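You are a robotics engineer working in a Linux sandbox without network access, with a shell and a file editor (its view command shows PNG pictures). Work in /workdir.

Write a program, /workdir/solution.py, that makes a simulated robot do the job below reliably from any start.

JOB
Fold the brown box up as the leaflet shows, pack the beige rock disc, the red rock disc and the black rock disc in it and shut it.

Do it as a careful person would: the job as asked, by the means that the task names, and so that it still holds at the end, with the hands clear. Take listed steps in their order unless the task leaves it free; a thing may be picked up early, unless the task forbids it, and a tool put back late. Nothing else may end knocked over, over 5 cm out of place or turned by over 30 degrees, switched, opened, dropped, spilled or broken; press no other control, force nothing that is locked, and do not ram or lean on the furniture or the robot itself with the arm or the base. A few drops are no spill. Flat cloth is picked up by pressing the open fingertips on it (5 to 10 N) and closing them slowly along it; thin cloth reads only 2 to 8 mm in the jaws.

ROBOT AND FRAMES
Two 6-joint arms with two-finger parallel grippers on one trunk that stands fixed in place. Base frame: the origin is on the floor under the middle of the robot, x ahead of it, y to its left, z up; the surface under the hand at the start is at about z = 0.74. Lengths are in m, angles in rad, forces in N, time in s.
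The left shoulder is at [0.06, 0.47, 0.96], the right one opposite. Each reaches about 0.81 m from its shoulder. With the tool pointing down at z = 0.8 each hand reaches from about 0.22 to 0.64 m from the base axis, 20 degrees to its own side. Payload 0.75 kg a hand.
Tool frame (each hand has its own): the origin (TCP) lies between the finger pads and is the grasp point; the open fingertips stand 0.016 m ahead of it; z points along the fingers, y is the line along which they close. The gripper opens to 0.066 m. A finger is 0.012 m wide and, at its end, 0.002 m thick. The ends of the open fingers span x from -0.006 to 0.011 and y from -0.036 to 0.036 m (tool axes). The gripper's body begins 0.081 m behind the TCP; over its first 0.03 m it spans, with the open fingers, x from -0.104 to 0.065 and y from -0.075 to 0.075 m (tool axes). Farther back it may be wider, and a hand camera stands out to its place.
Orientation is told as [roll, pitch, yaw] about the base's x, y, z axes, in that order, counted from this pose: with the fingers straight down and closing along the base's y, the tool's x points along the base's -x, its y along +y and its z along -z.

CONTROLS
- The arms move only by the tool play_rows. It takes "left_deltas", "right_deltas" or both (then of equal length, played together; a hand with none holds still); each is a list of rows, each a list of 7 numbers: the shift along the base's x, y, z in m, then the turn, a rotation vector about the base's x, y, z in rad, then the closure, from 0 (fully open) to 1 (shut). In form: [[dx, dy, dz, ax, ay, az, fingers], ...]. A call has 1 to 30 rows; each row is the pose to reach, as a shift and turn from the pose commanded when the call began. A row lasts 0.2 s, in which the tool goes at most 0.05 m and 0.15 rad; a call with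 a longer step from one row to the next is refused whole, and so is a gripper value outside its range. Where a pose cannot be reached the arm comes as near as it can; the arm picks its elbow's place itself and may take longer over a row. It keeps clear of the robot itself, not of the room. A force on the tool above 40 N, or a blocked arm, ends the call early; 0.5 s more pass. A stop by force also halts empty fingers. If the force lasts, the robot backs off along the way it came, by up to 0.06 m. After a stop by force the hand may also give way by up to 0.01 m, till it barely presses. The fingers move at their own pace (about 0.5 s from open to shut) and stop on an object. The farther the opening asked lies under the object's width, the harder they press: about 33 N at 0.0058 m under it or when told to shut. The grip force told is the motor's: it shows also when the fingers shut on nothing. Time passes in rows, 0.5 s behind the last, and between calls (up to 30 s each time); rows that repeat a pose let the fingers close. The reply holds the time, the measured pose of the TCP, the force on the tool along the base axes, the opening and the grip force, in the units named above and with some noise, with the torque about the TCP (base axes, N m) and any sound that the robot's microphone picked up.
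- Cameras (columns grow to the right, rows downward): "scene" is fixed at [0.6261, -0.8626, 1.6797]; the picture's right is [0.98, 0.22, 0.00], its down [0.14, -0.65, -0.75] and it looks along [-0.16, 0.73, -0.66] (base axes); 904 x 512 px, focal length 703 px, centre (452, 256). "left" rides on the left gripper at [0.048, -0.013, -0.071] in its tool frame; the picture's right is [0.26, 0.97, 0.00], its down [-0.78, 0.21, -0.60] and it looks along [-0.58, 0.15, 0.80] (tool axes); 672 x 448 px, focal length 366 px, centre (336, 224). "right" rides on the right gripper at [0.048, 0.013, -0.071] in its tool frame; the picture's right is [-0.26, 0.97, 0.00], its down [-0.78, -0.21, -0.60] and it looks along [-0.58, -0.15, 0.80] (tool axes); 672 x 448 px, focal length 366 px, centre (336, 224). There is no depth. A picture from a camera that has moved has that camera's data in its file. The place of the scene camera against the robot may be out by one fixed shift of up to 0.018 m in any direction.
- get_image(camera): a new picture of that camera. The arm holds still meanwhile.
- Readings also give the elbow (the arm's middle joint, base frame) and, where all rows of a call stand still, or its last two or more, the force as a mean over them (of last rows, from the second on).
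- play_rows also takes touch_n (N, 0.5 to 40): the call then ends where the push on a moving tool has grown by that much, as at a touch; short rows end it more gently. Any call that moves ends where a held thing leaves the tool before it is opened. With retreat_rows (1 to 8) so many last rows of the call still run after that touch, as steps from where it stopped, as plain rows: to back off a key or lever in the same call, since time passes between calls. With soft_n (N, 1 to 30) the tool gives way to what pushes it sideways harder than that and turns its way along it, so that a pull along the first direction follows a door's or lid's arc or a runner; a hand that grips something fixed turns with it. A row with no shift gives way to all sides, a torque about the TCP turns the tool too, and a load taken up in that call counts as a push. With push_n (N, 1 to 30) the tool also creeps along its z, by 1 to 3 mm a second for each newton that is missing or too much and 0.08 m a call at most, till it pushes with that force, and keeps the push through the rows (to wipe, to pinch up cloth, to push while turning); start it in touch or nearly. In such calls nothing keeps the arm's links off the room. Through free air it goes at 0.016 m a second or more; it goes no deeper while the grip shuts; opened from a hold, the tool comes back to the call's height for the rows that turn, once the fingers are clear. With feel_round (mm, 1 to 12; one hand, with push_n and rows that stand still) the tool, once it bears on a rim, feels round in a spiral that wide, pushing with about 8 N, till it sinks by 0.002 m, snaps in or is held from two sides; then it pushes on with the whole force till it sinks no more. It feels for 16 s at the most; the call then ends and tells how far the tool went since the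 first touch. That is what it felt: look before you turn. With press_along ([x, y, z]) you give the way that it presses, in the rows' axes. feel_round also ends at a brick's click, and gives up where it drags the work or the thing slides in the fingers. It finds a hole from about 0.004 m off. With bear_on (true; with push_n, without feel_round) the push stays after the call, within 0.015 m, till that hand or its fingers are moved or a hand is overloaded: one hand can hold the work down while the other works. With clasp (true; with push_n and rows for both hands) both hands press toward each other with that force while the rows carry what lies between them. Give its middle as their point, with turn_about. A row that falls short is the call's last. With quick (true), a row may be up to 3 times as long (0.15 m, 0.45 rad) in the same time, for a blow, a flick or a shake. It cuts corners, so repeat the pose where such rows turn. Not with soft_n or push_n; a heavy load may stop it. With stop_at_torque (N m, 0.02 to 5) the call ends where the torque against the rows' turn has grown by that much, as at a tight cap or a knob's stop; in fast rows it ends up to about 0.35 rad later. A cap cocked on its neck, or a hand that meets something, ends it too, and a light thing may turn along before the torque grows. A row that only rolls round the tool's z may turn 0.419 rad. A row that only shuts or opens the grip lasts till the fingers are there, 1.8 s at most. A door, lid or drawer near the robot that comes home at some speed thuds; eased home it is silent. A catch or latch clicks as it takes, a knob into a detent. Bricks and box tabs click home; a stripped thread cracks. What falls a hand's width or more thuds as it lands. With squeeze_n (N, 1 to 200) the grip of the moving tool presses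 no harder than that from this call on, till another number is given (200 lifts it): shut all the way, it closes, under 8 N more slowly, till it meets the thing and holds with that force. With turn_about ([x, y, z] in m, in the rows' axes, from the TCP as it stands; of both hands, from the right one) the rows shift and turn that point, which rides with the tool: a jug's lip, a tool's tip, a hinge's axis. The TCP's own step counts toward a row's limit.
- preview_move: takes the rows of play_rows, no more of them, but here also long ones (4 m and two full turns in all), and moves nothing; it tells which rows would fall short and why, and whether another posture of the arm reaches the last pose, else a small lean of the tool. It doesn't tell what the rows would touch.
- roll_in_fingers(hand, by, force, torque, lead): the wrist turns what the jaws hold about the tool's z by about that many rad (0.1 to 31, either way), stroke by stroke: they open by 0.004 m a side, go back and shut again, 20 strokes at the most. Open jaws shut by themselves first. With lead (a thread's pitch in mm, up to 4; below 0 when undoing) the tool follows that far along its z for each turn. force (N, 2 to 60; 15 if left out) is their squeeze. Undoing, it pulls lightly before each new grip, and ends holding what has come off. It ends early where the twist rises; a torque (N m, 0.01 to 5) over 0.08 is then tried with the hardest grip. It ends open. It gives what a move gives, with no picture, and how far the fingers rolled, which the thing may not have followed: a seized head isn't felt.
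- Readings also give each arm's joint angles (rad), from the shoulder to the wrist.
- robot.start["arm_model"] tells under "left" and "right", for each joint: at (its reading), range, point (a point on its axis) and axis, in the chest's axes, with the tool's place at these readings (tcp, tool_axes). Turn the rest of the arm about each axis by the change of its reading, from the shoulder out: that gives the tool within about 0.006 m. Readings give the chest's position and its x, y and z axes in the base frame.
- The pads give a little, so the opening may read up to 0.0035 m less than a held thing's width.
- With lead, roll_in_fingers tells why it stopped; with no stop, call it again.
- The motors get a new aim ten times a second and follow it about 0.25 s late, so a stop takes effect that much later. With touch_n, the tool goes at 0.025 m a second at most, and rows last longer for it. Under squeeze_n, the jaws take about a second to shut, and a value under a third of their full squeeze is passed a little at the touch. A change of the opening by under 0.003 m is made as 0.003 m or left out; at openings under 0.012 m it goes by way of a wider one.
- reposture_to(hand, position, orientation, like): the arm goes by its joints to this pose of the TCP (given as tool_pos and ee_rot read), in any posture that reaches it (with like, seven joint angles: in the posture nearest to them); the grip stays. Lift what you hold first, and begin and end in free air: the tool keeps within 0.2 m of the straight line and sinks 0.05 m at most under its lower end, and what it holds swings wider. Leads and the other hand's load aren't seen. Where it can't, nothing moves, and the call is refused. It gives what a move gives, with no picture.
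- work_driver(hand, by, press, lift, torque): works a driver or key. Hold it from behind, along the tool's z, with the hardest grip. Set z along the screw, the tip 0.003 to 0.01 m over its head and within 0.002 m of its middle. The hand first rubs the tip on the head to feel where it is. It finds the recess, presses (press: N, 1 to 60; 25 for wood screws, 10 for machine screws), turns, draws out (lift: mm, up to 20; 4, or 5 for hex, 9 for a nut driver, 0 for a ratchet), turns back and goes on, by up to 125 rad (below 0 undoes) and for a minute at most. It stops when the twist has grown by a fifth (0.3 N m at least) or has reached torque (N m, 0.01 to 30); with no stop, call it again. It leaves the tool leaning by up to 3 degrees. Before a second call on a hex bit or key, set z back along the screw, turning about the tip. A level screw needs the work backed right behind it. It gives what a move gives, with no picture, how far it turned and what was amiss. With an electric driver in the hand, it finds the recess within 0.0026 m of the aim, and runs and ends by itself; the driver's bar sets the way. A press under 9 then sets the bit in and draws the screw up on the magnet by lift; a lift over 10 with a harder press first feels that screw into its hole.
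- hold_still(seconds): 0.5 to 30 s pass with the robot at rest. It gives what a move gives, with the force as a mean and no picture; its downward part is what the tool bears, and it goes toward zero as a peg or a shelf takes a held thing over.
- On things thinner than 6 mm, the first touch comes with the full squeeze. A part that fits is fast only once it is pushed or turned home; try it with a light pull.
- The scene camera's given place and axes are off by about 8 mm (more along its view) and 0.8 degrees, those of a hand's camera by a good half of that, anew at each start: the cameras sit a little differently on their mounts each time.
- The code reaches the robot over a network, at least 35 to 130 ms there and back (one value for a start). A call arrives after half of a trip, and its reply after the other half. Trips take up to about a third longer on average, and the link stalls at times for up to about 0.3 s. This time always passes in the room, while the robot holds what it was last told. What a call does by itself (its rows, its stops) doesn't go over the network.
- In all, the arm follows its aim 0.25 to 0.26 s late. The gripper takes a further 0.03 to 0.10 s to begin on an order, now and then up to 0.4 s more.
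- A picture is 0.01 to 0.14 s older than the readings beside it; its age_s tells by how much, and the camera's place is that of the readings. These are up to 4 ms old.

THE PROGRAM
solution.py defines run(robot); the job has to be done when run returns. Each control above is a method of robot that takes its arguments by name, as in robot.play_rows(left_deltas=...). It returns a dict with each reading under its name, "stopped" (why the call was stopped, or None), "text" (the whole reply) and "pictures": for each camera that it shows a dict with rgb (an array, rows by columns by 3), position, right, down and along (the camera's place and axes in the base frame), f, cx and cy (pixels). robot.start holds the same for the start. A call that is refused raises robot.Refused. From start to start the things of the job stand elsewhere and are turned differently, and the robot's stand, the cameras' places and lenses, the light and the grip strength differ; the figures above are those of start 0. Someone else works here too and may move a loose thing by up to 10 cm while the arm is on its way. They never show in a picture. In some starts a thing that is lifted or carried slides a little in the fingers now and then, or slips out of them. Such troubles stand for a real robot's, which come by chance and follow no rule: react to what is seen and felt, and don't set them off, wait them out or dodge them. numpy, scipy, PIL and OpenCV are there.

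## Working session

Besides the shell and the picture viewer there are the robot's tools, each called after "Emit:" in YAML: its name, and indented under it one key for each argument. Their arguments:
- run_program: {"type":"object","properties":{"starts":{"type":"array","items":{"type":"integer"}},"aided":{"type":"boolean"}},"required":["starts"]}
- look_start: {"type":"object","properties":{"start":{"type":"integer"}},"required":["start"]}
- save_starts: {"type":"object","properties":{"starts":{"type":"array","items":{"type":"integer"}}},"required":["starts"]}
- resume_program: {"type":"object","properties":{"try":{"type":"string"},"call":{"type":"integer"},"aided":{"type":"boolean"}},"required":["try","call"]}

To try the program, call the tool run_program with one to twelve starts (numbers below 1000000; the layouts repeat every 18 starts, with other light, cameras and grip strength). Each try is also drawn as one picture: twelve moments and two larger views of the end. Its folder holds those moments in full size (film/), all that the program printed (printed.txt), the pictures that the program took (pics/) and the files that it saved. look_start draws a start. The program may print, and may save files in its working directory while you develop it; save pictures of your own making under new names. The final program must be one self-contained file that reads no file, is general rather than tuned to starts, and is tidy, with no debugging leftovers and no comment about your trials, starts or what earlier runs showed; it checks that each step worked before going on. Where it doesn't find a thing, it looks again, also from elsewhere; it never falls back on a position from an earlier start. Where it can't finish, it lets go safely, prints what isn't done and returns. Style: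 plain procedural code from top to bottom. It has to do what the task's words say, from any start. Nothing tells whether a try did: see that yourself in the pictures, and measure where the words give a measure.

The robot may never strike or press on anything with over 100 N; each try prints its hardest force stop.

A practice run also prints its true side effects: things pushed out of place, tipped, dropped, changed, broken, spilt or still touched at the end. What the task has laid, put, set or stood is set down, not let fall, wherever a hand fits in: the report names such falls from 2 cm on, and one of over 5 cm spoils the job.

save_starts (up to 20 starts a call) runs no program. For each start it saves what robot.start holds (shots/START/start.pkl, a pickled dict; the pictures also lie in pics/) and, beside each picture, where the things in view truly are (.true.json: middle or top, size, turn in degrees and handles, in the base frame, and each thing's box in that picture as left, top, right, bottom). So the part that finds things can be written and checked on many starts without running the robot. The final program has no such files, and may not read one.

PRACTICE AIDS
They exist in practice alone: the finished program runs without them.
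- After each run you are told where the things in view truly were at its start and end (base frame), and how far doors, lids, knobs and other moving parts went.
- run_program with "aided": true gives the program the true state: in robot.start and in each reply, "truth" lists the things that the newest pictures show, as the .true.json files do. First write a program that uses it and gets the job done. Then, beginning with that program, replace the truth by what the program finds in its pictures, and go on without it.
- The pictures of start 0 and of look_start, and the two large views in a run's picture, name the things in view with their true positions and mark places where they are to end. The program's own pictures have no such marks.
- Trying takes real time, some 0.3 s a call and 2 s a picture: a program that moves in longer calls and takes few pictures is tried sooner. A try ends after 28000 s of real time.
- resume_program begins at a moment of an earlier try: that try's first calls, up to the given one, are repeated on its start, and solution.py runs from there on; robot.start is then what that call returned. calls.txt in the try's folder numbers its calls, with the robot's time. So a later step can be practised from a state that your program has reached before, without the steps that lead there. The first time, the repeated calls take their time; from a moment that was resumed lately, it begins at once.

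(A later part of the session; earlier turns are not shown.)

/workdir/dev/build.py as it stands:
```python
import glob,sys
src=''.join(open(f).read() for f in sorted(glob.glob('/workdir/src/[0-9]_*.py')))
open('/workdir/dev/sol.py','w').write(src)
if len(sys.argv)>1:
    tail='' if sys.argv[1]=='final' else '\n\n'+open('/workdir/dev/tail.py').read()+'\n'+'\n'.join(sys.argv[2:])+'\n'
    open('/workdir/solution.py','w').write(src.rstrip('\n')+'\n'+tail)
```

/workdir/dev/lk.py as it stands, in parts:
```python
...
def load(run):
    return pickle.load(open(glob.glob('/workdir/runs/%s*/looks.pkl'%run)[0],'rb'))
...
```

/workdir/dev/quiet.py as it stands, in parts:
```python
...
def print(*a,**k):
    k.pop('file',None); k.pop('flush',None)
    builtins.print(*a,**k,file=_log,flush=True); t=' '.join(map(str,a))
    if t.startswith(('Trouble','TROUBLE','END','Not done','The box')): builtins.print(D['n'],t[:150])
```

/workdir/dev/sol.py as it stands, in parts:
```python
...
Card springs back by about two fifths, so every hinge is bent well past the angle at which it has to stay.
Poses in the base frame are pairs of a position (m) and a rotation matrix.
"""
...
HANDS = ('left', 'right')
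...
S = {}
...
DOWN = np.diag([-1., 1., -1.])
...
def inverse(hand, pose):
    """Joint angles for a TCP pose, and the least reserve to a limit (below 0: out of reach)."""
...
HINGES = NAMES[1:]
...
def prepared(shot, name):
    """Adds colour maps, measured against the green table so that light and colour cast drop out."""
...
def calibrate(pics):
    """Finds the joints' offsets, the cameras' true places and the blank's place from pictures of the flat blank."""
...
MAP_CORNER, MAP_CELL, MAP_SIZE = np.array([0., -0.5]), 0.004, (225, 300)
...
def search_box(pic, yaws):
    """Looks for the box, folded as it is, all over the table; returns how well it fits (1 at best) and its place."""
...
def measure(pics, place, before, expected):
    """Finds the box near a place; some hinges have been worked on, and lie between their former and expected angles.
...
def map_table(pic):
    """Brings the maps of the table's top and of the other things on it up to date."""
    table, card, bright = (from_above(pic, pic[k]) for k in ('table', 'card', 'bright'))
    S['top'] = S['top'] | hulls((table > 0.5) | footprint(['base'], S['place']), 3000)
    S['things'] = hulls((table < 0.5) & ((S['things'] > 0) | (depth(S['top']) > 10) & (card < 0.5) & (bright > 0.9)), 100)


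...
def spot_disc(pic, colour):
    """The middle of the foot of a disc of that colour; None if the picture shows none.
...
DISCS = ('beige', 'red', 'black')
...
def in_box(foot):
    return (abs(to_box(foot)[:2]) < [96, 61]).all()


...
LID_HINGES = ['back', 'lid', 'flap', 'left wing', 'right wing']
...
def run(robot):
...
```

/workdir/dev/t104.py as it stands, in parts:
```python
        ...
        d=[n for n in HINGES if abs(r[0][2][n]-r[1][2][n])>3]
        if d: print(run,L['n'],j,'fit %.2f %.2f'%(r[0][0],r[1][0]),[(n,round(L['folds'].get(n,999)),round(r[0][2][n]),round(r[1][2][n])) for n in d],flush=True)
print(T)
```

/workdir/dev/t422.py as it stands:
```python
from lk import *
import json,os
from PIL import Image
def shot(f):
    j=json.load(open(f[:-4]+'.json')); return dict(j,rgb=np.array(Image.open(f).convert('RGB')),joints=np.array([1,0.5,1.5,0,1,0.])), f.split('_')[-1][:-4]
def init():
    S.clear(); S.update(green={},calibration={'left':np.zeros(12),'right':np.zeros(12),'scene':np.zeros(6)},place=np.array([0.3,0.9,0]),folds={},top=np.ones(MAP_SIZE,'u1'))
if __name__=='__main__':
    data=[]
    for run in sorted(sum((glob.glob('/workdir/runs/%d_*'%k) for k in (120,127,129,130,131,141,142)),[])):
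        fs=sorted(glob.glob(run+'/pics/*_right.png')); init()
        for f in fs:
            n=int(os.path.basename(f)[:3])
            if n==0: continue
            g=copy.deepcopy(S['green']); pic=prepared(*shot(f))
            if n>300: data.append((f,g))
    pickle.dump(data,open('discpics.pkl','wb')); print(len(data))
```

View /workdir/v.png

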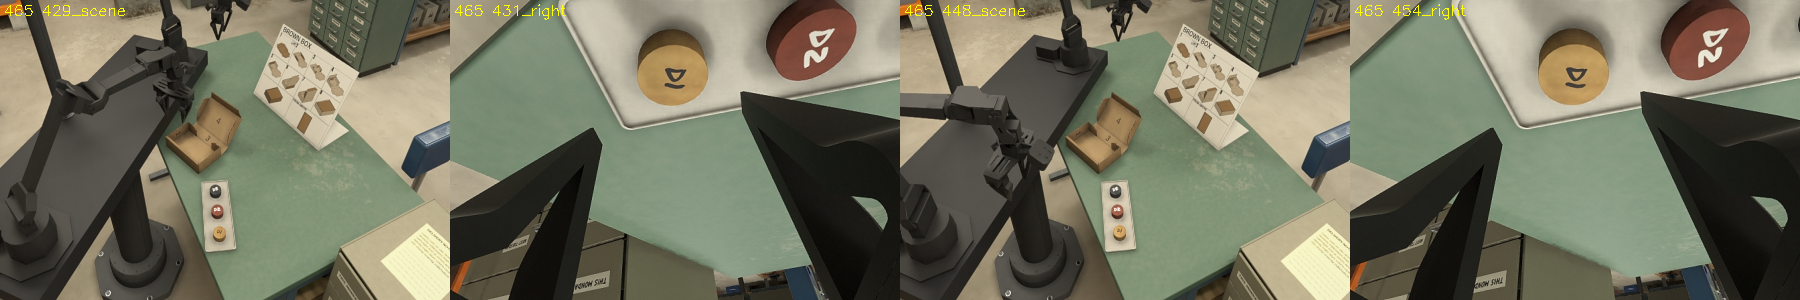

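```bash
cd /workdir/dev; cat > t430.py <<'E'
from t422 import *
from multiprocessing import Pool
cv2.setNumThreads(1)
M={}
for h in HANDS:
    j=json.load(open('/workdir/start0/pics/000_%s.json'%h)); R=Rotation.from_euler('xyz',{'left':[0.012,0.009,-0.003],'right':[-0.013,0.011,0.004]}[h]).as_matrix()@DOWN
    p=np.array({'left':[0.3155,0.1592,1.0742],'right':[0.3404,-0.0906,1.0021]}[h]); M[h]=(R.T@(j['position']-p),R.T@np.array([j['right'],j['down'],j['along']]).T)
def pic_of(f):
    s,name=shot(f)
    if name!='scene':
        R=Rotation.from_matrix(np.array([s['right'],s['down'],s['along']]).T@M[name][1].T).as_matrix(); s['joints']=inverse(name,(s['position']-R@M[name][0],R))[0]
    return prepared(s,name)
_dl=sol.disc_likeness; LAST=[]
def dl(p,m):
    r=_dl(p,m); LAST.append(r); return r
sol.disc_likeness=dl
def one(run):
    init(); S.update(place=np.array([0.35,0.1,0]),folds=dict.fromkeys(HINGES,0.),top=np.zeros(MAP_SIZE,'u1'),things=np.zeros(MAP_SIZE,'u1'),discs={},lifted=set(),tries=0,loose=LID_HINGES); S['in vain']=[]
    fs=[f for f in sorted(glob.glob(run+'/pics/*.png')) if '/000_' not in f]; num=lambda f:int(os.path.basename(f)[:3])
    S['place']=search_box(pic_of(fs[0]),range(-134,46,4))[1]; S['place']=search_box(pic_of(fs[1]),np.degrees(S['place'][2])+np.arange(-10,11,2))[1]
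    pics=[pic_of(f) for f in fs[2:17]]
    try: calibrate(pics)
    except Trouble as e: return run+str(e)
    map_table(pics[-1]); first=[f for f in fs if num(f)>300 and 'right' in f][0]; k=fs.index(first)
    S['folds']=dict(dict.fromkeys(HINGES,89.),back=18.,lid=24.,flap=61.); ps=[pic_of([f for f in fs[:k] if c in f][-1]) for c in ('scene','left')]
    S['place']=np.array([0.32,0.1,-0.4]); S['place']=search_box(ps[0],range(-40,-10,3))[1]; fit,S['place'],S['folds'],_=measure(ps,S['place'],S['folds'],{})
    out=[run[-12:]+' fit %.2f'%fit]; n=0
    for a,f in zip(fs[k-1:],fs[k:]):
        if 'left' in f or 'scene' in f and not('right' in a and num(a)==num(f)-1):
            if 'left' in f and len(S['lifted'])<3 and n: S['lifted'].add(DISCS[len(S['lifted'])])
            continue
        pic=pic_of(f); t='S' if 'scene' in f else 'C' if pic['position'][2]<0.94 else 'B'; n+=1
        for c in DISCS:
            LAST.clear(); foot=spot_disc(pic,c)
            if foot is not None:
                i=np.round((foot[:2]-MAP_CORNER)/0.002).astype(int); sc=np.max(LAST,0)[i[0],i[1]]
                d=np.linalg.norm(foot-S['discs'][c])*1e3 if c in S['discs'] else 0
                t+=' %s%02.0f%s'%('yrk'[DISCS.index(c)],sc*100,'in' if in_box(foot) else '(%.0f)'%d if d>8 else ''); S['discs'][c]=foot
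        out.append(t)
        if n>10: break
    return ' | '.join(out)
if __name__=='__main__':
    for r in Pool(2).map(one,sorted(sum((glob.glob('/workdir/runs/%s_*'%k) for k in sys.argv[1:]),[]))): print(r)
E
time python3 t430.py 162 142 130
```

```text
multiprocessing.pool.RemoteTraceback: 
"""
Traceback (most recent call last):
  File "/workdir/dev/t430.py", line 20, in one
    S['place']=search_box(pic_of(fs[0]),range(-134,46,4))[1]; S['place']=search_box(pic_of(fs[1]),np.degrees(S['place'][2])+np.arange(-10,11,2))[1]
                                 ~~^^^
IndexError: list index out of range
"""

The above exception was the direct cause of the following exception:

Traceback (most recent call last):
  File "/workdir/dev/t430.py", line 43, in <module>
    for r in Pool(2).map(one,sorted(sum((glob.glob('/workdir/runs/%s_*'%k) for k in sys.argv[1:]),[]))): print(r)
             ~~~~~~~~~~~^^^^^^^^^^^^^^^^^^^^^^^^^^^^^^^^^^^^^^^^^^^^^^^^^^^^^^^^^^^^^^^^^^^^^^^^^^^^^^^
IndexError: list index out of range

real	1m33.991s
user	2m56.856s
sys	0m1.459s
```

```bash
cd /workdir/dev; python3 - <<'E'
s=open('t430.py').read()
s=s[:s.index("if __name__")]+'''def safe(run):
    try: return one(run)
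    except IndexError as e: return run[-12:]+' no pics'
if __name__=='__main__':
    for r in Pool(2).imap(safe,sorted(sum((glob.glob('/workdir/runs/%s_*'%k) for k in sys.argv[1:]),[]))): print(r,flush=True)
'''
open('t430.py','w').write(s)
E
time python3 t430.py 162 142 158
```

```text
142_start420 fit 0.97 | C y90 r98 | B y83in | S r89 k89 | C r90 k92 | B y84in r93in | S k89 | C k91 | C k89 | C k90 | C k95 | C k89
142_start421 fit 0.98 | C y89 | B y79in | S r91 k91 | C r97 | B y81in r95in | S k91 | C k89 | B y79in r94in k89in | S
142_start422 fit 0.97 | C y91 | B y83in k92 | S r92 k92 | C r88 k62 | B y83in r93in k92 | S k92 | C k96 | B y76in r94in k87in | S
142_start423 fit 0.98 | C y89 | B y81in | S r91 k91 | C r98 | B y79in r94in | S k91 | C k87 | B y76in r92in k85in | S
142_start424 fit 0.98 | C y88 r94 | C y96(18) | B y82in | S r91 k92 | C r90 k67 | B y88in r94in | S k88 | C k89 | C k91(114) | B y82in r94in k86in | S
142_start425 fit 0.98 | C y78 | B y84in | S r87 k93 | C r90 | B y88in r96in | S k93 | C k87 | B y84in r92in k90in | S
142_start426 no pics
142_start427 fit 0.97 | C y89 r90 | B y86in | S r90 k86 | C r96 k90 | B y83in r94in | S k92 | C k95 | B y86in r92in k87in | S
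142_start428 fit 0.98 | C y89 r93 | B y84in | S r93 k89 | C r91 k87 | B y85in r93in | S k89 | C k90 | B y81in r89in k87in | S
142_start429 fit 0.97 | C y88 r84 | B y86in k73 | S r87 k90(9) | C r96 k74 | B y87in r93in k70 | S k90 | C k93 | B y84in r94in k87in | S
142_start430 fit 0.97 | B | B y91 r87 | C y96 r91 | B y88in | S r89 k90 | C r91 k57 | B y87in r94in | S k90 | C k81 | B y85in r87in k86in | S
142_start431 fit 0.97 | C y91 r97 k92 | B y83in | S r91 k90 | C r96 k92 | B y89in r94in | S k90 | C k94 | B y85in r89in k89in | S
158_start426 fit 0.98 | B | S y86 r91 k91 | C y88 r90 k86 | B y92in | B y91in | S r90 k91 | C r89 k94 | B y82in r91in | B y83in r91in | S k91 | C k88
158_start430 fit 0.97 | B | S y78 r91 k92 | C y93 r96 | B y87in | B y88in | S r92 k92 | C r86(49) k58 | B y87in | S r89 k92 | C r94 k62 | B y86in r93in
158_start434 fit 0.98 | B y91 | C y94 r88 k72 | B y88in | B y86in | S r91 k94 | C r95 k75 | B y88in r93in | B y88in r92in | S k94 | C k89 | B y87in r87in k86in
158_start438 fit 0.97 | B | S y85 r89 k89 | C y91 r85 | B y84in | B y83in | S r89 k89 | C r88 k92 | B y83in r88in | B y84in r88in | S k93 | C k92
158_start442 fit 0.98 | B | S y90 r91 k93 | C y90 r95 | B y86in | B y87in | S r91 k94 | C r93 k77 | B y89in r89in | B y87in r90in | S k93 | C k87
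158_start446 fit 0.97 | B | S y73 r90 k90 | B y91 r96 k65 | C y89 r95 | B y89in | B y87in | S r90 k90 | C r93 k79 | B y88in r94in | B y92in r94in | S k90
162_start456 fit 0.97 | B | S y88 r86 k87 | C y62 r88 | B | S y88 r86 k87 | C y84 r96 | B | S y88 r86 k87 | C y89 r98 | B | S y88 r86 k86
162_start457 fit 0.98 | B | S y89 r94 k93 | C y90 | B y81in | B y80in | S r94 k93 | C r95 | B y80in r93in | B y81in r94in | S k94 | C k89
162_start458 fit 0.98 | B k90 | S y89 r94 k88 | C y89 | B y87in k91 | B y85in k89 | S r94 k88 | C r90 | B y88in r92in k90 | B y87in r91in k91 | C k89 | B y87in r92in k83in
162_start459 fit 0.96 | B | S y91 r93 k90 | C y92 | B y81in | B y86in | S r93 k90 | C r92 | B y81in r92in | B y81in r91in | S k90 | C k88
162_start460 fit 0.98 | B | S y89 r93 k92 | C y89 r95 | B y88in | B y85in | S r93 k92 | C r94 k75 | B y84in r89in | B y84in r92in | S k93 | C k90
162_start461 fit 0.98 | B | S y80 r89 k92 | C y79 | B y84in | B y84in | S r89 k91 | C r85 | B y86in r89in | B y85in r89in | S k91 | C k89
162_start462 fit 0.98 | B | S y92 r89 k89 | C y89 r97 k90 | B y89in | B y79in | S r89 k89 | C r90 k88 | B y84in r87in | B y83in r91in | S k89 | C k94
162_start463 fit 0.97 | B | S | B y88 | C y87 r88 | B y82in | B y82in | S | B | B | B | B y84in
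162_start464 fit 0.97 | B y90 | C y89 r89 | B y88in | B y92in | S r87 k88 | C r87 k71 | B y90in r91in | B y89in r92in | S k88 | C k89 | B y83in r88in k84in
162_start465 fit 0.97 | B k87 | S y82 r92 k90 | C y88 r91 | B k80 | S y83 r92 k90 | C y91 r86 | B y87in k89 | B y87in k93 | S r92 k90 | C r97 k76 | B y87in r93in k92
162_start466 fit 0.98 | B | S y82 r92 k95 | C y85 r95 | B | S y82 r92 k95 | C y85 r96 | B | S y81 r92 k95 | C y86 r89 k73 | B | S y82 r92 k95
162_start467 fit 0.97 | B | S y88 r92 k95 | C y92 r95 k91 | B y89in | B y89in | S r91 k95 | C r97 k93 | B y87in r92in | B y88in r92in | S k95 | C k95
real	2m11.162s
user	4m13.640s
sys	0m1.220s
```

```bash
cd /workdir; python3 dev/build.py final; cp solution.py dev/final_v4.py; awk 'length>130' solution.py; python3 -c "import solution"; grep -n -B3 -A3 -- "--- moving" solution.py; sed -n '/^def disc_pictures/,/^def on_lid/p' solution.py
```

```text
758-    return np.r_[cells[peak].mean(0), TABLE + 0.004]
759-
760-
761:# ---------------------------------------------------------------- moving
762-
763-def call(name, **arguments):
764-    reply = getattr(S['robot'], name)(**arguments)
def disc_pictures():
    """Pictures into the box, by the scene camera with the right arm here and there, and from all over the table."""
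    if S['lifted']:
        overlook('right', from_box([0, 0, 0]), 0.3)
        yield picture('right')
    yield picture('scene')
    park('right')
    yield picture('scene')
    for spot in LOOKOUTS:
        overlook('right', np.r_[spot, TABLE], 0.3 - 0.01 * S['tries'])
        yield picture('right')


def find_disc(colour):
    """Looks until a disc shows, and notes the others that do. If it does not show, it is where it was last seen or put."""
    sought = {name for name in DISCS if name == colour or name not in S['discs'] or not in_box(S['discs'][name])}
    for pic in disc_pictures():
        feet = {name: foot for name in sought if (foot := spot_disc(pic, name)) is not None}
        S['discs'].update(feet)
        if colour in feet:
            break
    if colour not in S['discs']:
        raise Trouble(f'the {colour} disc is not to be seen')
    return S['discs'][colour]


def pack_disc(colour, distance):
    """Looks at a disc again from a distance, takes it and sets it down in the box.

    If that fails, its place is no longer known.
    """
    def taking(tilt, s, azimuth, veer, up=0):
        return on_disc(foot, outward + veer, tilt, s, up)

    def laying(tilt, s, azimuth, veer, up=0):
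        return on_disc(from_box([*seat, CARD]), np.degrees(S['place'][2]) + azimuth, tilt, s, up)

    def viewing(*way):
        return shifted(taking(*way, 5), -distance * taking(*way)[1][:, 2])

    def to_others(points, radii, enough):
        return min([enough] + [(np.linalg.norm(points - other, axis=-1) - radii).min() for other in others])

    def cost(tilt, s, azimuth, veer):
        free = to_others(on_hand(taking(tilt, s, azimuth, veer), BALLS) - UP * 0.009, BALLS[:, 3], 0.03)
        return 0.02 * tilt + 0.005 * abs(azimuth - 90) + 0.01 * abs(veer) - 100 * free

    def held():
        return 36 < opening('right') < 45

    foot, others = S['discs'][colour], [other for name, other in S['discs'].items() if name != colour]
    outward = np.degrees(np.arctan2(foot[1] + JOINT_POINTS[1, 1], foot[0] - JOINT_POINTS[1, 0]))
    seat = max(SEATS, key=lambda seat: (to_others(from_box([*seat, CARD]), 0, 0.046), from_box([*seat, 0])[0] > DECK + 0.1))
    way = choose('right', product(range(15, 51, 5), (1, -1), (90, 100, 110), range(-60, 61, 20)),
                 lambda *way: [viewing(*way), taking(*way), taking(*way, 70), laying(*way, 70), laying(*way)], cost)
    travel('right', viewing(*way), 64, 85)
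    seen = spot_disc(picture('right'), colour)
    del S['discs'][colour]
    if seen is None or np.linalg.norm(seen - foot) > 0.025:
        S['in vain'].append((colour, foot))
        return park('right')
    foot = seen
    move('right', taking(*way, 25))
    move('right', taking(*way), 10)
    grip('right', 28)
    if held():
        S['lifted'].add(colour)
        drive({'right': route('right', laying(*way, 55), 80)})
        learn('right', 0.5 * joint_error('right'))
    if held():
        look(free=False)
        move('right', laying(*way, 55))
        move('right', laying(*way, -1), 7)
    if held():
        S['discs'][colour] = from_box([*seat, CARD])
    lift('right', max(75 - tip('right')[2], 0), min(opening('right') + 9, OPEN))
    if colour not in S['discs']:
        park('right')


def pack():
    S['in vain'] = []
    for colour in DISCS:
        distances = [0.055, 0.055, 0.07, 0.085, 0.06, 0.1]
        while not in_box(find_disc(colour)):
            if not distances:
                raise Trouble(f'the {colour} disc cannot be packed')
            pack_disc(colour, distances.pop(0))


def on_lid(s, back, lid, tilt, short, off=0):
```

Emit:
run_program:
  starts: [463,466,468,469,470,471,472,473,474,480,481,484]

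```text
start 463: the program ran to its end; ended at 1009 s after 468 calls; force stops 0; side effects: none; picture: runs/163_start463/film.png
truly, at the start (base frame, m): brown box middle [0.374, 0.08, 0.741], turned -28.0 degrees; rock disc middle [0.608, -0.094, 0.753], turned 174.0 degrees; brown box inside top [0.375, 0.081, 0.743], turned -28.0 degrees; rock disc middle [0.62, -0.173, 0.753], turned -171.0 degrees; rock disc middle [0.632, -0.252, 0.753], turned -156.0 degrees; brown box left side middle [0.27, 0.136, 0.741], turned to 0.0 degrees (shut 90.0, open 0.0); brown box left back ear middle [0.309, 0.209, 0.741], turned to 0.0 degrees (shut 90.0, open 0.0); brown box back wall middle [0.413, 0.153, 0.741], turned to -0.0 degrees (shut 90.0, open 0.0); brown box left front ear middle [0.23, 0.061, 0.741], turned to -0.0 degrees (shut 90.0, open 0.0); brown box front wall middle [0.334, 0.007, 0.741], turned to -0.0 degrees (shut 90.0, open 0.0); brown box left lid wing middle [0.357, 0.275, 0.741], turned to 0.0 degrees (shut 90.0, open 0.0); brown box lid middle [0.45, 0.222, 0.741], turned to -0.0 degrees (shut 90.0, open 0.0); brown box wall top middle [0.323, -0.015, 0.741], turned to -0.0 degrees (shut 90.0, open 0.0); brown box inner wall middle [0.311, -0.037, 0.741], turned to -0.0 degrees (shut 90.0, open 0.0); brown box right side middle [0.478, 0.024, 0.741], turned to 0.0 degrees (shut 90.0, open 0.0); brown box right back ear middle [0.517, 0.097, 0.741], turned to 0.0 degrees (shut 90.0, open 0.0)
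truly, at the end (base frame, m): brown box inside top [0.34, 0.093, 0.743], turned -21.0 degrees; brown box back wall middle [0.362, 0.15, 0.763], turned to 87.2 degrees (shut 90.0, open 0.0); brown box left lid wing middle [0.255, 0.13, 0.767], turned to 87.9 degrees (shut 90.0, open 0.0); brown box lid middle [0.342, 0.098, 0.783], turned to 94.8 degrees (shut 90.0, open 0.0); brown box left side middle [0.25, 0.127, 0.763], turned to 91.1 degrees (shut 90.0, open 0.0); brown box wall top middle [0.318, 0.037, 0.784], turned to 90.9 degrees (shut 90.0, open 0.0); brown box right lid wing middle [0.427, 0.063, 0.767], turned to 88.6 degrees (shut 90.0, open 0.0); brown box left front ear middle [0.254, 0.063, 0.762], turned to 89.6 degrees (shut 90.0, open 0.0); brown box lid flap middle [0.321, 0.045, 0.763], turned to 84.7 degrees (shut 90.0, open 0.0); brown box right side middle [0.43, 0.057, 0.763], turned to 89.7 degrees (shut 90.0, open 0.0); brown box inner wall middle [0.32, 0.041, 0.763], turned to 88.2 degrees (shut 90.0, open 0.0)
truly, parts that move: brown box left side turns from 90 (shut) to 0 (open) degrees: 0 at the start, 0 to 153.4 on the way, 91.1 at the end; brown box left back ear turns from 90 (shut) to 0 (open) degrees: 0 at the start, -48 to 154.2 on the way, 89.5 at the end; brown box back wall turns from 90 (shut) to 0 (open) degrees: -0 at the start, -0.4 to 90.7 on the way, 87.2 at the end; brown box left front ear turns from 90 (shut) to 0 (open) degrees: -0 at the start, -47.5 to 144 on the way, 89.6 at the end; brown box front wall turns from 90 (shut) to 0 (open) degrees: -0 at the start, -2.3 to 91 on the way, 89.3 at the end; brown box left lid wing turns from 90 (shut) to 0 (open) degrees: 0 at the start, -0.6 to 131.9 on the way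, 87.9 at the end; brown box lid turns from 90 (shut) to 0 (open) degrees: -0 at the start, -0.6 to 94.9 on the way, 94.8 at the end; brown box wall top turns from 90 (shut) to 0 (open) degrees: -0 at the start, -0.2 to 98.4 on the way, 90.9 at the end
The box is folded, packed and shut.

start 466: the program ran to its end; ended at 928 s after 420 calls; force stops 0; side effects: none; picture: runs/163_start466/film.png
truly, at the start (base frame, m): brown box middle [0.324, 0.105, 0.741], turned -54.0 degrees; rock disc middle [0.413, -0.121, 0.753], turned -152.0 degrees; brown box inside top [0.325, 0.106, 0.743], turned -54.0 degrees; rock disc middle [0.467, -0.179, 0.753], turned -137.0 degrees; rock disc middle [0.521, -0.238, 0.753], turned -122.0 degrees; disc tray middle [0.467, -0.179, 0.744], turned -137.0 degrees; brown box right front ear middle [0.324, -0.041, 0.741], turned to -0.0 degrees (shut 90.0, open 0.0); brown box right side middle [0.393, 0.009, 0.741], turned to 0.0 degrees (shut 90.0, open 0.0); brown box front wall middle [0.257, 0.056, 0.741], turned to -0.0 degrees (shut 90.0, open 0.0); brown box wall top middle [0.236, 0.041, 0.741], turned to -0.0 degrees (shut 90.0, open 0.0); brown box inner wall middle [0.217, 0.027, 0.741], turned to 0.0 degrees (shut 90.0, open 0.0); brown box right back ear middle [0.46, 0.058, 0.741], turned to 0.0 degrees (shut 90.0, open 0.0); brown box left front ear middle [0.186, 0.15, 0.741], turned to -0.0 degrees (shut 90.0, open 0.0); brown box left side middle [0.255, 0.201, 0.741], turned to 0.0 degrees (shut 90.0, open 0.0); brown box back wall middle [0.391, 0.154, 0.741], turned to -0.0 degrees (shut 90.0, open 0.0); brown box left back ear middle [0.322, 0.249, 0.741], turned to 0.0 degrees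 (shut 90.0, open 0.0)
truly, at the end (base frame, m): brown box inside top [0.319, 0.057, 0.743], turned -21.0 degrees; brown box back wall middle [0.341, 0.114, 0.763], turned to 87.1 degrees (shut 90.0, open 0.0); disc tray middle [0.467, -0.179, 0.744], turned -137.0 degrees; brown box left lid wing middle [0.234, 0.093, 0.767], turned to 90.3 degrees (shut 90.0, open 0.0); brown box lid middle [0.321, 0.062, 0.783], turned to 94.2 degrees (shut 90.0, open 0.0); brown box left side middle [0.229, 0.09, 0.763], turned to 91.5 degrees (shut 90.0, open 0.0)
truly, parts that move: brown box right front ear turns from 90 (shut) to 0 (open) degrees: -0 at the start, -47.8 to 143.4 on the way, 89.6 at the end; brown box right side turns from 90 (shut) to 0 (open) degrees: 0 at the start, 0 to 153.9 on the way, 89.8 at the end; brown box front wall turns from 90 (shut) to 0 (open) degrees: -0 at the start, -6.9 to 90.8 on the way, 89.3 at the end; brown box wall top turns from 90 (shut) to 0 (open) degrees: -0 at the start, -2 to 98.8 on the way, 92.1 at the end; brown box inner wall turns from 90 (shut) to 0 (open) degrees: 0 at the start, -1.3 to 109.1 on the way, 87 at the end; brown box right back ear turns from 90 (shut) to 0 (open) degrees: 0 at the start, -48.3 to 149.4 on the way, 89.3 at the end; brown box left front ear turns from 90 (shut) to 0 (open) degrees: -0 at the start, -47.3 to 148.1 on the way, 89.6 at the end; brown box left side turns from 90 (shut) to 0 (open) degrees: 0 at the start, 0 to 153.2 on the way, 91.5 at the end
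The box is folded, packed and shut.

start 468: the program ran to its end; ended at 960 s after 441 calls; force stops 0; side effects: none; picture: runs/163_start468/film.png
truly, at the start (base frame, m): brown box middle [0.317, 0.175, 0.741], turned -45.0 degrees; rock disc middle [0.455, -0.065, 0.753], turned -164.0 degrees; brown box inside top [0.319, 0.176, 0.743], turned -45.0 degrees; rock disc middle [0.496, -0.134, 0.753], turned -149.0 degrees; rock disc middle [0.537, -0.202, 0.753], turned -134.0 degrees; brown box front wall middle [0.259, 0.115, 0.741], turned to -0.0 degrees (shut 90.0, open 0.0); brown box wall top middle [0.241, 0.098, 0.741], turned to -0.0 degrees (shut 90.0, open 0.0); brown box right side middle [0.402, 0.092, 0.741], turned to 0.0 degrees (shut 90.0, open 0.0); brown box back wall middle [0.376, 0.234, 0.741], turned to -0.0 degrees (shut 90.0, open 0.0); brown box inner wall middle [0.224, 0.08, 0.741], turned to 0.0 degrees (shut 90.0, open 0.0); brown box right front ear middle [0.341, 0.031, 0.741], turned to -0.0 degrees (shut 90.0, open 0.0); brown box right back ear middle [0.459, 0.15, 0.741], turned to 0.0 degrees (shut 90.0, open 0.0); brown box left side middle [0.233, 0.258, 0.741], turned to 0.0 degrees (shut 90.0, open 0.0); brown box left front ear middle [0.174, 0.197, 0.741], turned to -0.0 degrees (shut 90.0, open 0.0); brown box left back ear middle [0.292, 0.316, 0.741], turned to 0.0 degrees (shut 90.0, open 0.0); disc tray middle [0.496, -0.134, 0.744], turned -149.0 degrees
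truly, at the end (base frame, m): brown box inside top [0.322, 0.091, 0.743], turned -22.0 degrees; brown box back wall middle [0.345, 0.148, 0.763], turned to 87.2 degrees (shut 90.0, open 0.0); brown box lid middle [0.324, 0.096, 0.782], turned to 95.2 degrees (shut 90.0, open 0.0); brown box left lid wing middle [0.238, 0.129, 0.766], turned to 89.1 degrees (shut 90.0, open 0.0); brown box left side middle [0.233, 0.126, 0.763], turned to 91.6 degrees (shut 90.0, open 0.0); disc box leaflet middle [0.697, 0.435, 0.873], turned -51.0 degrees; disc tray middle [0.496, -0.134, 0.744], turned -149.0 degrees; brown box right lid wing middle [0.409, 0.06, 0.766], turned to 89.3 degrees (shut 90.0, open 0.0); brown box wall top middle [0.299, 0.036, 0.784], turned to 91.8 degrees (shut 90.0, open 0.0); brown box right side middle [0.411, 0.053, 0.763], turned to 89.8 degrees (shut 90.0, open 0.0); brown box lid flap middle [0.303, 0.043, 0.762], turned to 84.3 degrees (shut 90.0, open 0.0); brown box inner wall middle [0.301, 0.039, 0.763], turned to 87.3 degrees (shut 90.0, open 0.0)
truly, parts that move: brown box front wall turns from 90 (shut) to 0 (open) degrees: -0 at the start, -1.5 to 90.8 on the way, 89.3 at the end; brown box wall top turns from 90 (shut) to 0 (open) degrees: -0 at the start, -0.2 to 98.8 on the way, 91.8 at the end; brown box right side turns from 90 (shut) to 0 (open) degrees: 0 at the start, 0 to 154.5 on the way, 89.8 at the end; brown box back wall turns from 90 (shut) to 0 (open) degrees: -0 at the start, -0.8 to 90.6 on the way, 87.2 at the end; brown box inner wall turns from 90 (shut) to 0 (open) degrees: 0 at the start, 0 to 109.4 on the way, 87.3 at the end; brown box right front ear turns from 90 (shut) to 0 (open) degrees: -0 at the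 start, -49.9 to 143.1 on the way, 89.5 at the end; brown box right back ear turns from 90 (shut) to 0 (open) degrees: 0 at the start, -50.4 to 151.2 on the way, 89.3 at the end; brown box left side turns from 90 (shut) to 0 (open) degrees: 0 at the start, 0 to 153 on the way, 91.6 at the end
Trouble while packing the discs: a pose is out of the right arm's reach
The box is folded, packed and shut.

start 469: the program ran to its end; ended at 944 s after 438 calls; force stops 0; side effects: none; picture: runs/163_start469/film.png
truly, at the start (base frame, m): brown box middle [0.372, 0.075, 0.741], turned -69.0 degrees; rock disc middle [0.603, -0.215, 0.753], turned 17.0 degrees; brown box inside top [0.374, 0.075, 0.743], turned -69.0 degrees; rock disc middle [0.561, -0.148, 0.753], turned 32.0 degrees; rock disc middle [0.518, -0.08, 0.753], turned 47.0 degrees; brown box front wall middle [0.295, 0.044, 0.741], turned to -0.0 degrees (shut 90.0, open 0.0); brown box wall top middle [0.272, 0.035, 0.741], turned to -0.0 degrees (shut 90.0, open 0.0); brown box left side middle [0.329, 0.185, 0.741], turned to 0.0 degrees (shut 90.0, open 0.0); brown box back wall middle [0.45, 0.105, 0.741], turned to -0.0 degrees (shut 90.0, open 0.0); brown box inner wall middle [0.249, 0.026, 0.741], turned to -0.0 degrees (shut 90.0, open 0.0); brown box right front ear middle [0.336, -0.066, 0.741], turned to -0.0 degrees (shut 90.0, open 0.0); brown box left front ear middle [0.25, 0.153, 0.741], turned to -0.0 degrees (shut 90.0, open 0.0); brown box right side middle [0.416, -0.035, 0.741], turned to 0.0 degrees (shut 90.0, open 0.0); brown box left back ear middle [0.406, 0.214, 0.741], turned to 0.0 degrees (shut 90.0, open 0.0); brown box right back ear middle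 [0.492, -0.005, 0.741], turned to 0.0 degrees (shut 90.0, open 0.0); brown box lid middle [0.522, 0.134, 0.741], turned to -0.0 degrees (shut 90.0, open 0.0)
truly, at the end (base frame, m): brown box inside top [0.315, 0.094, 0.743], turned -24.0 degrees; brown box back wall middle [0.34, 0.15, 0.763], turned to 87.2 degrees (shut 90.0, open 0.0); brown box left lid wing middle [0.232, 0.134, 0.767], turned to 90.3 degrees (shut 90.0, open 0.0); brown box lid middle [0.317, 0.099, 0.782], turned to 94.9 degrees (shut 90.0, open 0.0); brown box left side middle [0.227, 0.131, 0.763], turned to 91.5 degrees (shut 90.0, open 0.0); brown box right lid wing middle [0.401, 0.06, 0.767], turned to 89.6 degrees (shut 90.0, open 0.0); brown box wall top middle [0.291, 0.039, 0.784], turned to 93.7 degrees (shut 90.0, open 0.0); brown box right side middle [0.403, 0.053, 0.763], turned to 89.8 degrees (shut 90.0, open 0.0); brown box lid flap middle [0.294, 0.046, 0.763], turned to 84.6 degrees (shut 90.0, open 0.0); brown box inner wall middle [0.292, 0.042, 0.763], turned to 85.4 degrees (shut 90.0, open 0.0); brown box front wall middle [0.29, 0.036, 0.763], turned to 89.3 degrees (shut 90.0, open 0.0)
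truly, parts that move: brown box front wall turns from 90 (shut) to 0 (open) degrees: -0 at the start, -5.1 to 90.8 on the way, 89.3 at the end; brown box wall top turns from 90 (shut) to 0 (open) degrees: -0 at the start, -1.9 to 98.8 on the way, 93.7 at the end; brown box left side turns from 90 (shut) to 0 (open) degrees: 0 at the start, 0 to 152.2 on the way, 91.5 at the end; brown box back wall turns from 90 (shut) to 0 (open) degrees: -0 at the start, -0.2 to 90.6 on the way, 87.2 at the end; brown box inner wall turns from 90 (shut) to 0 (open) degrees: -0 at the start, -1.4 to 109.1 on the way, 85.4 at the end; brown box right front ear turns from 90 (shut) to 0 (open) degrees: -0 at the start, -49 to 143.1 on the way, 89.5 at the end; brown box left front ear turns from 90 (shut) to 0 (open) degrees: -0 at the start, -43.5 to 146.7 on the way, 89.6 at the end; brown box right side turns from 90 (shut) to 0 (open) degrees: 0 at the start, 0 to 154.2 on the way, 89.8 at the end
The box is folded, packed and shut.

start 470: the program ran to its end; ended at 941 s after 459 calls; force stops 0; side effects: none; picture: runs/163_start470/film.png
truly, at the start (base frame, m): brown box middle [0.322, 0.18, 0.741], turned -48.0 degrees; rock disc middle [0.471, -0.029, 0.753], turned -138.0 degrees; brown box inside top [0.323, 0.181, 0.743], turned -48.0 degrees; rock disc middle [0.539, -0.072, 0.753], turned -123.0 degrees; rock disc middle [0.606, -0.115, 0.753], turned -108.0 degrees; brown box back wall middle [0.383, 0.235, 0.741], turned to -0.0 degrees (shut 90.0, open 0.0); brown box left back ear middle [0.304, 0.323, 0.741], turned to 0.0 degrees (shut 90.0, open 0.0); brown box lid middle [0.441, 0.288, 0.741], turned to -0.0 degrees (shut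 90.0, open 0.0); brown box left side middle [0.242, 0.268, 0.741], turned to 0.0 degrees (shut 90.0, open 0.0); brown box left lid wing middle [0.371, 0.37, 0.741], turned to 0.0 degrees (shut 90.0, open 0.0); brown box front wall middle [0.26, 0.124, 0.741], turned to -0.0 degrees (shut 90.0, open 0.0); brown box right back ear middle [0.462, 0.147, 0.741], turned to 0.0 degrees (shut 90.0, open 0.0); brown box right side middle [0.401, 0.092, 0.741], turned to 0.0 degrees (shut 90.0, open 0.0); brown box wall top middle [0.241, 0.107, 0.741], turned to -0.0 degrees (shut 90.0, open 0.0); brown box right lid wing middle [0.515, 0.209, 0.741], turned to 0.0 degrees (shut 90.0, open 0.0); brown box left front ear middle [0.179, 0.21, 0.741], turned to -0.0 degrees (shut 90.0, open 0.0)
truly, at the end (base frame, m): brown box inside top [0.314, 0.081, 0.743], turned -23.0 degrees; brown box back wall middle [0.337, 0.138, 0.763], turned to 87.1 degrees (shut 90.0, open 0.0); brown box lid middle [0.316, 0.086, 0.784], turned to 93.2 degrees (shut 90.0, open 0.0); brown box left lid wing middle [0.231, 0.119, 0.768], turned to 92.0 degrees (shut 90.0, open 0.0); brown box left side middle [0.225, 0.117, 0.763], turned to 91.6 degrees (shut 90.0, open 0.0); disc box leaflet middle [0.706, 0.441, 0.873], turned -49.0 degrees; brown box right lid wing middle [0.4, 0.048, 0.768], turned to 88.9 degrees (shut 90.0, open 0.0); brown box wall top middle [0.29, 0.026, 0.784], turned to 92.6 degrees (shut 90.0, open 0.0); brown box lid flap middle [0.294, 0.034, 0.767], turned to 86.2 degrees (shut 90.0, open 0.0); brown box right side middle [0.402, 0.042, 0.763], turned to 90.0 degrees (shut 90.0, open 0.0)
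truly, parts that move: brown box back wall turns from 90 (shut) to 0 (open) degrees: -0 at the start, -0.3 to 90.6 on the way, 87.1 at the end; brown box left back ear turns from 90 (shut) to 0 (open) degrees: 0 at the start, -54.3 to 152 on the way, 89.4 at the end; brown box lid turns from 90 (shut) to 0 (open) degrees: -0 at the start, -0 to 93.2 on the way, 93.2 at the end; brown box left side turns from 90 (shut) to 0 (open) degrees: 0 at the start, 0 to 155.2 on the way, 91.6 at the end; brown box left lid wing turns from 90 (shut) to 0 (open) degrees: 0 at the start, -1.7 to 170.1 on the way, 92 at the end; brown box front wall turns from 90 (shut) to 0 (open) degrees: -0 at the start, -1.4 to 90.8 on the way, 89.3 at the end; brown box right back ear turns from 90 (shut) to 0 (open) degrees: 0 at the start, -42.7 to 155.8 on the way, 89.4 at the end; brown box right side turns from 90 (shut) to 0 (open) degrees: 0 at the start, 0 to 152.3 on the way, 90 at the end
The box is folded, packed and shut.

start 471: the program ran to its end; ended at 986 s after 472 calls; force stops 0; side effects: none; picture: runs/163_start471/film.png
truly, at the start (base frame, m): brown box middle [0.357, 0.063, 0.741], turned -37.0 degrees; rock disc middle [0.443, -0.186, 0.753], turned -135.0 degrees; brown box inside top [0.358, 0.064, 0.743], turned -37.0 degrees; rock disc middle [0.512, -0.225, 0.753], turned -120.0 degrees; rock disc middle [0.582, -0.265, 0.753], turned -105.0 degrees; brown box right front ear middle [0.4, -0.076, 0.741], turned to -0.0 degrees (shut 90.0, open 0.0); disc tray middle [0.512, -0.225, 0.744], turned -120.0 degrees; brown box back wall middle [0.407, 0.129, 0.741], turned to -0.0 degrees (shut 90.0, open 0.0); brown box inner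 wall middle [0.277, -0.043, 0.741], turned to 0.0 degrees (shut 90.0, open 0.0); brown box left side middle [0.263, 0.134, 0.741], turned to 0.0 degrees (shut 90.0, open 0.0); brown box front wall middle [0.307, -0.004, 0.741], turned to -0.0 degrees (shut 90.0, open 0.0); brown box left back ear middle [0.313, 0.2, 0.741], turned to 0.0 degrees (shut 90.0, open 0.0); brown box wall top middle [0.292, -0.024, 0.741], turned to -0.0 degrees (shut 90.0, open 0.0); brown box left front ear middle [0.211, 0.066, 0.741], turned to -0.0 degrees (shut 90.0, open 0.0); brown box right side middle [0.451, -0.008, 0.741], turned to 0.0 degrees (shut 90.0, open 0.0); brown box lid middle [0.454, 0.191, 0.741], turned to -0.0 degrees (shut 90.0, open 0.0)
truly, at the end (base frame, m): brown box inside top [0.323, 0.092, 0.743], turned -24.0 degrees; brown box back wall middle [0.348, 0.147, 0.763], turned to 87.1 degrees (shut 90.0, open 0.0); disc box leaflet middle [0.651, 0.398, 0.873], turned -46.0 degrees; brown box left lid wing middle [0.24, 0.132, 0.767], turned to 88.1 degrees (shut 90.0, open 0.0); brown box lid middle [0.326, 0.097, 0.783], turned to 94.2 degrees (shut 90.0, open 0.0); disc tray middle [0.512, -0.225, 0.744], turned -120.0 degrees; brown box left side middle [0.235, 0.129, 0.763], turned to 91.1 degrees (shut 90.0, open 0.0); brown box right lid wing middle [0.409, 0.057, 0.767], turned to 89.9 degrees (shut 90.0, open 0.0); brown box wall top middle [0.299, 0.037, 0.784], turned to 92.8 degrees (shut 90.0, open 0.0); brown box left front ear middle [0.236, 0.065, 0.762], turned to 89.6 degrees (shut 90.0, open 0.0); brown box lid flap middle [0.302, 0.044, 0.765], turned to 85.3 degrees (shut 90.0, open 0.0); brown box right side middle [0.411, 0.051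, 0.763], turned to 90.3 degrees (shut 90.0, open 0.0); brown box inner wall middle [0.3, 0.04, 0.763], turned to 86.3 degrees (shut 90.0, open 0.0)
truly, parts that move: brown box right front ear turns from 90 (shut) to 0 (open) degrees: -0 at the start, -52.1 to 141.5 on the way, 89.6 at the end; brown box back wall turns from 90 (shut) to 0 (open) degrees: -0 at the start, -0.3 to 90.6 on the way, 87.1 at the end; brown box inner wall turns from 90 (shut) to 0 (open) degrees: 0 at the start, 0 to 109.3 on the way, 86.3 at the end; brown box left side turns from 90 (shut) to 0 (open) degrees: 0 at the start, 0 to 155.8 on the way, 91.1 at the end; brown box front wall turns from 90 (shut) to 0 (open) degrees: -0 at the start, -2.4 to 90.9 on the way, 89.3 at the end; brown box left back ear turns from 90 (shut) to 0 (open) degrees: 0 at the start, -56.2 to 152.9 on the way, 89.6 at the end; brown box wall top turns from 90 (shut) to 0 (open) degrees: -0 at the start, -0.2 to 98.8 on the way, 92.8 at the end; brown box left front ear turns from 90 (shut) to 0 (open) degrees: -0 at the start, -55.7 to 154.6 on the way, 89.6 at the end
Trouble while folding the ears: an arm fell short
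Trouble while letting go: an arm fell short
The box is folded, packed and shut.

start 472: the program ran to its end; ended at 947 s after 438 calls; force stops 0; side effects: none; picture: runs/163_start472/film.png
truly, at the start (base frame, m): brown box middle [0.318, 0.087, 0.741], turned -33.0 degrees; rock disc middle [0.495, -0.156, 0.753], turned -60.0 degrees; brown box inside top [0.319, 0.089, 0.743], turned -33.0 degrees; rock disc middle [0.552, -0.099, 0.753], turned -45.0 degrees; rock disc middle [0.608, -0.043, 0.753], turned -30.0 degrees; brown box right front ear middle [0.369, -0.049, 0.741], turned to -0.0 degrees (shut 90.0, open 0.0); brown box back wall middle [0.364, 0.157, 0.741], turned to -0.0 degrees (shut 90.0, open 0.0); brown box left back ear middle [0.265, 0.221, 0.741], turned to 0.0 degrees (shut 90.0, open 0.0); brown box left side middle [0.219, 0.153, 0.741], turned to 0.0 degrees (shut 90.0, open 0.0); brown box lid middle [0.407, 0.222, 0.741], turned to -0.0 degrees (shut 90.0, open 0.0); disc tray middle [0.552, -0.099, 0.744], turned -45.0 degrees; brown box front wall middle [0.272, 0.018, 0.741], turned to -0.0 degrees (shut 90.0, open 0.0); brown box right side middle [0.417, 0.022, 0.741], turned to 0.0 degrees (shut 90.0, open 0.0); brown box left lid wing middle [0.319, 0.284, 0.741], turned to 0.0 degrees (shut 90.0, open 0.0); brown box right back ear middle [0.462, 0.091, 0.741], turned to 0.0 degrees (shut 90.0, open 0.0); brown box inner wall middle [0.245, -0.023, 0.741], turned to 0.0 degrees (shut 90.0, open 0.0)
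truly, at the end (base frame, m): brown box inside top [0.324, 0.052, 0.743], turned -24.0 degrees; disc box leaflet middle [0.65, 0.429, 0.873], turned -40.0 degrees; brown box back wall middle [0.349, 0.108, 0.763], turned to 87.1 degrees (shut 90.0, open 0.0); brown box left lid wing middle [0.241, 0.092, 0.767], turned to 88.9 degrees (shut 90.0, open 0.0); brown box left side middle [0.236, 0.089, 0.763], turned to 91.7 degrees (shut 90.0, open 0.0); brown box lid middle [0.326, 0.057, 0.783], turned to 94.2 degrees (shut 90.0, open 0.0)
truly, parts that move: brown box right front ear turns from 90 (shut) to 0 (open) degrees: -0 at the start, -58.6 to 140.5 on the way, 89.5 at the end; brown box back wall turns from 90 (shut) to 0 (open) degrees: -0 at the start, -0.3 to 90.6 on the way, 87.1 at the end; brown box left back ear turns from 90 (shut) to 0 (open) degrees: 0 at the start, -50.8 to 151.7 on the way, 89.4 at the end; brown box left side turns from 90 (shut) to 0 (open) degrees: 0 at the start, 0 to 154.1 on the way, 91.7 at the end; brown box lid turns from 90 (shut) to 0 (open) degrees: -0 at the start, -0 to 94.2 on the way, 94.2 at the end; brown box front wall turns from 90 (shut) to 0 (open) degrees: -0 at the start, -5.1 to 90.8 on the way, 89.3 at the end; brown box right side turns from 90 (shut) to 0 (open) degrees: 0 at the start, 0 to 157.3 on the way, 89.8 at the end; brown box left lid wing turns from 90 (shut) to 0 (open) degrees: 0 at the start, -1.2 to 127.9 on the way, 88.9 at the end
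The box is folded, packed and shut.

start 473: the program ran to its end; ended at 975 s after 472 calls; force stops 0; side effects: none; picture: runs/163_start473/film.png
truly, at the start (base frame, m): brown box middle [0.335, 0.1, 0.741], turned -54.0 degrees; rock disc middle [0.61, -0.196, 0.753], turned 49.0 degrees; brown box inside top [0.337, 0.101, 0.743], turned -54.0 degrees; rock disc middle [0.539, -0.161, 0.753], turned 64.0 degrees; rock disc middle [0.467, -0.126, 0.753], turned 79.0 degrees; brown box front wall middle [0.268, 0.05, 0.741], turned to -0.0 degrees (shut 90.0, open 0.0); brown box right side middle [0.405, 0.005, 0.741], turned to 0.0 degrees (shut 90.0, open 0.0); brown box back wall middle [0.402, 0.149, 0.741], turned to -0.0 degrees (shut 90.0, open 0.0); brown box wall top middle [0.248, 0.036, 0.741], turned to -0.0 degrees (shut 90.0, open 0.0); brown box right front ear middle [0.337, -0.046, 0.741], turned to -0.0 degrees (shut 90.0, open 0.0); brown box right back ear middle [0.472, 0.054, 0.741], turned to 0.0 degrees (shut 90.0, open 0.0); brown box inner wall middle [0.229, 0.021, 0.741], turned to 0.0 degrees (shut 90.0, open 0.0); brown box left side middle [0.265, 0.195, 0.741], turned to 0.0 degrees (shut 90.0, open 0.0); brown box left front ear middle [0.197, 0.144, 0.741], turned to -0.0 degrees (shut 90.0, open 0.0); brown box lid middle [0.465, 0.195, 0.741], turned to -0.0 degrees (shut 90.0, open 0.0); brown box left back ear middle [0.332, 0.244, 0.741], turned to 0.0 degrees (shut 90.0, open 0.0)
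truly, at the end (base frame, m): brown box inside top [0.319, 0.09, 0.743], turned -23.0 degrees; brown box back wall middle [0.342, 0.146, 0.763], turned to 87.2 degrees (shut 90.0, open 0.0); brown box lid middle [0.321, 0.095, 0.782], turned to 94.8 degrees (shut 90.0, open 0.0); brown box left lid wing middle [0.235, 0.129, 0.767], turned to 89.6 degrees (shut 90.0, open 0.0); brown box left side middle [0.229, 0.126, 0.763], turned to 91.2 degrees (shut 90.0, open 0.0); disc box leaflet middle [0.67, 0.406, 0.873], turned -43.0 degrees; brown box right lid wing middle [0.404, 0.057, 0.767], turned to 90.6 degrees (shut 90.0, open 0.0); brown box wall top middle [0.295, 0.034, 0.784], turned to 93.0 degrees (shut 90.0, open 0.0); brown box left front ear middle [0.232, 0.061, 0.762], turned to 89.6 degrees (shut 90.0, open 0.0); disc tray middle [0.539, -0.161, 0.744], turned 64.0 degrees; brown box right side middle [0.407, 0.05, 0.763], turned to 89.7 degrees (shut 90.0, open 0.0); brown box lid flap middle [0.298, 0.042, 0.763], turned to 84.7 degrees (shut 90.0, open 0.0); brown box inner wall middle [0.297, 0.038, 0.763], turned to 86.1 degrees (shut 90.0, open 0.0)
truly, parts that move: brown box front wall turns from 90 (shut) to 0 (open) degrees: -0 at the start, -2.3 to 90.8 on the way, 89.3 at the end; brown box right side turns from 90 (shut) to 0 (open) degrees: 0 at the start, -0.1 to 156.1 on the way, 89.7 at the end; brown box back wall turns from 90 (shut) to 0 (open) degrees: -0 at the start, -0.3 to 90.6 on the way, 87.2 at the end; brown box wall top turns from 90 (shut) to 0 (open) degrees: -0 at the start, -0.2 to 98.9 on the way, 93 at the end; brown box right front ear turns from 90 (shut) to 0 (open) degrees: -0 at the start, -55.5 to 145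 on the way, 89.5 at the end; brown box right back ear turns from 90 (shut) to 0 (open) degrees: 0 at the start, -55.9 to 153.6 on the way, 89.3 at the end; brown box inner wall turns from 90 (shut) to 0 (open) degrees: 0 at the start, 0 to 108.5 on the way, 86.1 at the end; brown box left side turns from 90 (shut) to 0 (open) degrees: 0 at the start, 0 to 149.4 on the way, 91.2 at the end
The box is folded, packed and shut.

start 474: the program ran to its end; ended at 991 s after 481 calls; force stops 0; side effects: none; picture: runs/163_start474/film.png
truly, at the start (base frame, m): brown box middle [0.382, 0.221, 0.741], turned -46.0 degrees; rock disc middle [0.558, 0.023, 0.753], turned -174.0 degrees; brown box inside top [0.383, 0.222, 0.743], turned -46.0 degrees; rock disc middle [0.587, -0.052, 0.753], turned -159.0 degrees; rock disc middle [0.616, -0.126, 0.753], turned -144.0 degrees; brown box front wall middle [0.322, 0.163, 0.741], turned to -0.0 degrees (shut 90.0, open 0.0); brown box wall top middle [0.304, 0.146, 0.741], turned to -0.0 degrees (shut 90.0, open 0.0); brown box inner wall middle [0.286, 0.129, 0.741], turned to 0.0 degrees (shut 90.0, open 0.0); brown box back wall middle [0.442, 0.278, 0.741], turned to -0.0 degrees (shut 90.0, open 0.0); brown box left side middle [0.3, 0.306, 0.741], turned to 0.0 degrees (shut 90.0, open 0.0); brown box right side middle [0.464, 0.135, 0.741], turned to 0.0 degrees (shut 90.0, open 0.0); brown box left front ear middle [0.238, 0.246, 0.741], turned to -0.0 degrees (shut 90.0, open 0.0); brown box right front ear middle [0.402, 0.076, 0.741], turned to -0.0 degrees (shut 90.0, open 0.0); brown box left back ear middle [0.36, 0.363, 0.741], turned to 0.0 degrees (shut 90.0, open 0.0);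 brown box right back ear middle [0.523, 0.193, 0.741], turned to 0.0 degrees (shut 90.0, open 0.0); brown box lid middle [0.498, 0.332, 0.741], turned to -0.0 degrees (shut 90.0, open 0.0)
truly, at the end (base frame, m): brown box inside top [0.326, 0.114, 0.743], turned -22.0 degrees; brown box back wall middle [0.349, 0.171, 0.763], turned to 87.2 degrees (shut 90.0, open 0.0); brown box left lid wing middle [0.242, 0.152, 0.766], turned to 89.9 degrees (shut 90.0, open 0.0); brown box lid middle [0.328, 0.119, 0.782], turned to 95.1 degrees (shut 90.0, open 0.0); brown box left side middle [0.236, 0.149, 0.763], turned to 91.4 degrees (shut 90.0, open 0.0); brown box wall top middle [0.303, 0.059, 0.784], turned to 91.0 degrees (shut 90.0, open 0.0); brown box left front ear middle [0.239, 0.085, 0.762], turned to 89.6 degrees (shut 90.0, open 0.0); brown box right lid wing middle [0.413, 0.083, 0.766], turned to 88.9 degrees (shut 90.0, open 0.0); brown box lid flap middle [0.306, 0.066, 0.763], turned to 84.4 degrees (shut 90.0, open 0.0); brown box right side middle [0.415, 0.076, 0.763], turned to 89.8 degrees (shut 90.0, open 0.0); brown box inner wall middle [0.305, 0.062, 0.763], turned to 88.1 degrees (shut 90.0, open 0.0); brown box front wall middle [0.302, 0.056, 0.763], turned to 89.3 degrees (shut 90.0, open 0.0)
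truly, parts that move: brown box front wall turns from 90 (shut) to 0 (open) degrees: -0 at the start, -3.3 to 90.8 on the way, 89.3 at the end; brown box wall top turns from 90 (shut) to 0 (open) degrees: -0 at the start, -0.2 to 99 on the way, 91 at the end; brown box inner wall turns from 90 (shut) to 0 (open) degrees: 0 at the start, 0 to 109.2 on the way, 88.1 at the end; brown box back wall turns from 90 (shut) to 0 (open) degrees: -0 at the start, -0.4 to 90.6 on the way, 87.2 at the end; brown box left side turns from 90 (shut) to 0 (open) degrees: 0 at the start, 0 to 156.4 on the way, 91.4 at the end; brown box right side turns from 90 (shut) to 0 (open) degrees: 0 at the start, 0 to 154.9 on the way, 89.8 at the end; brown box left front ear turns from 90 (shut) to 0 (open) degrees: -0 at the start, -57.5 to 148.2 on the way, 89.6 at the end; brown box right front ear turns from 90 (shut) to 0 (open) degrees: -0 at the start, -51.2 to 147 on the way, 89.6 at the end
The box is folded, packed and shut.

start 480: the program ran to its end; ended at 934 s after 452 calls; force stops 0; side effects: none; picture: runs/163_start480/film.png
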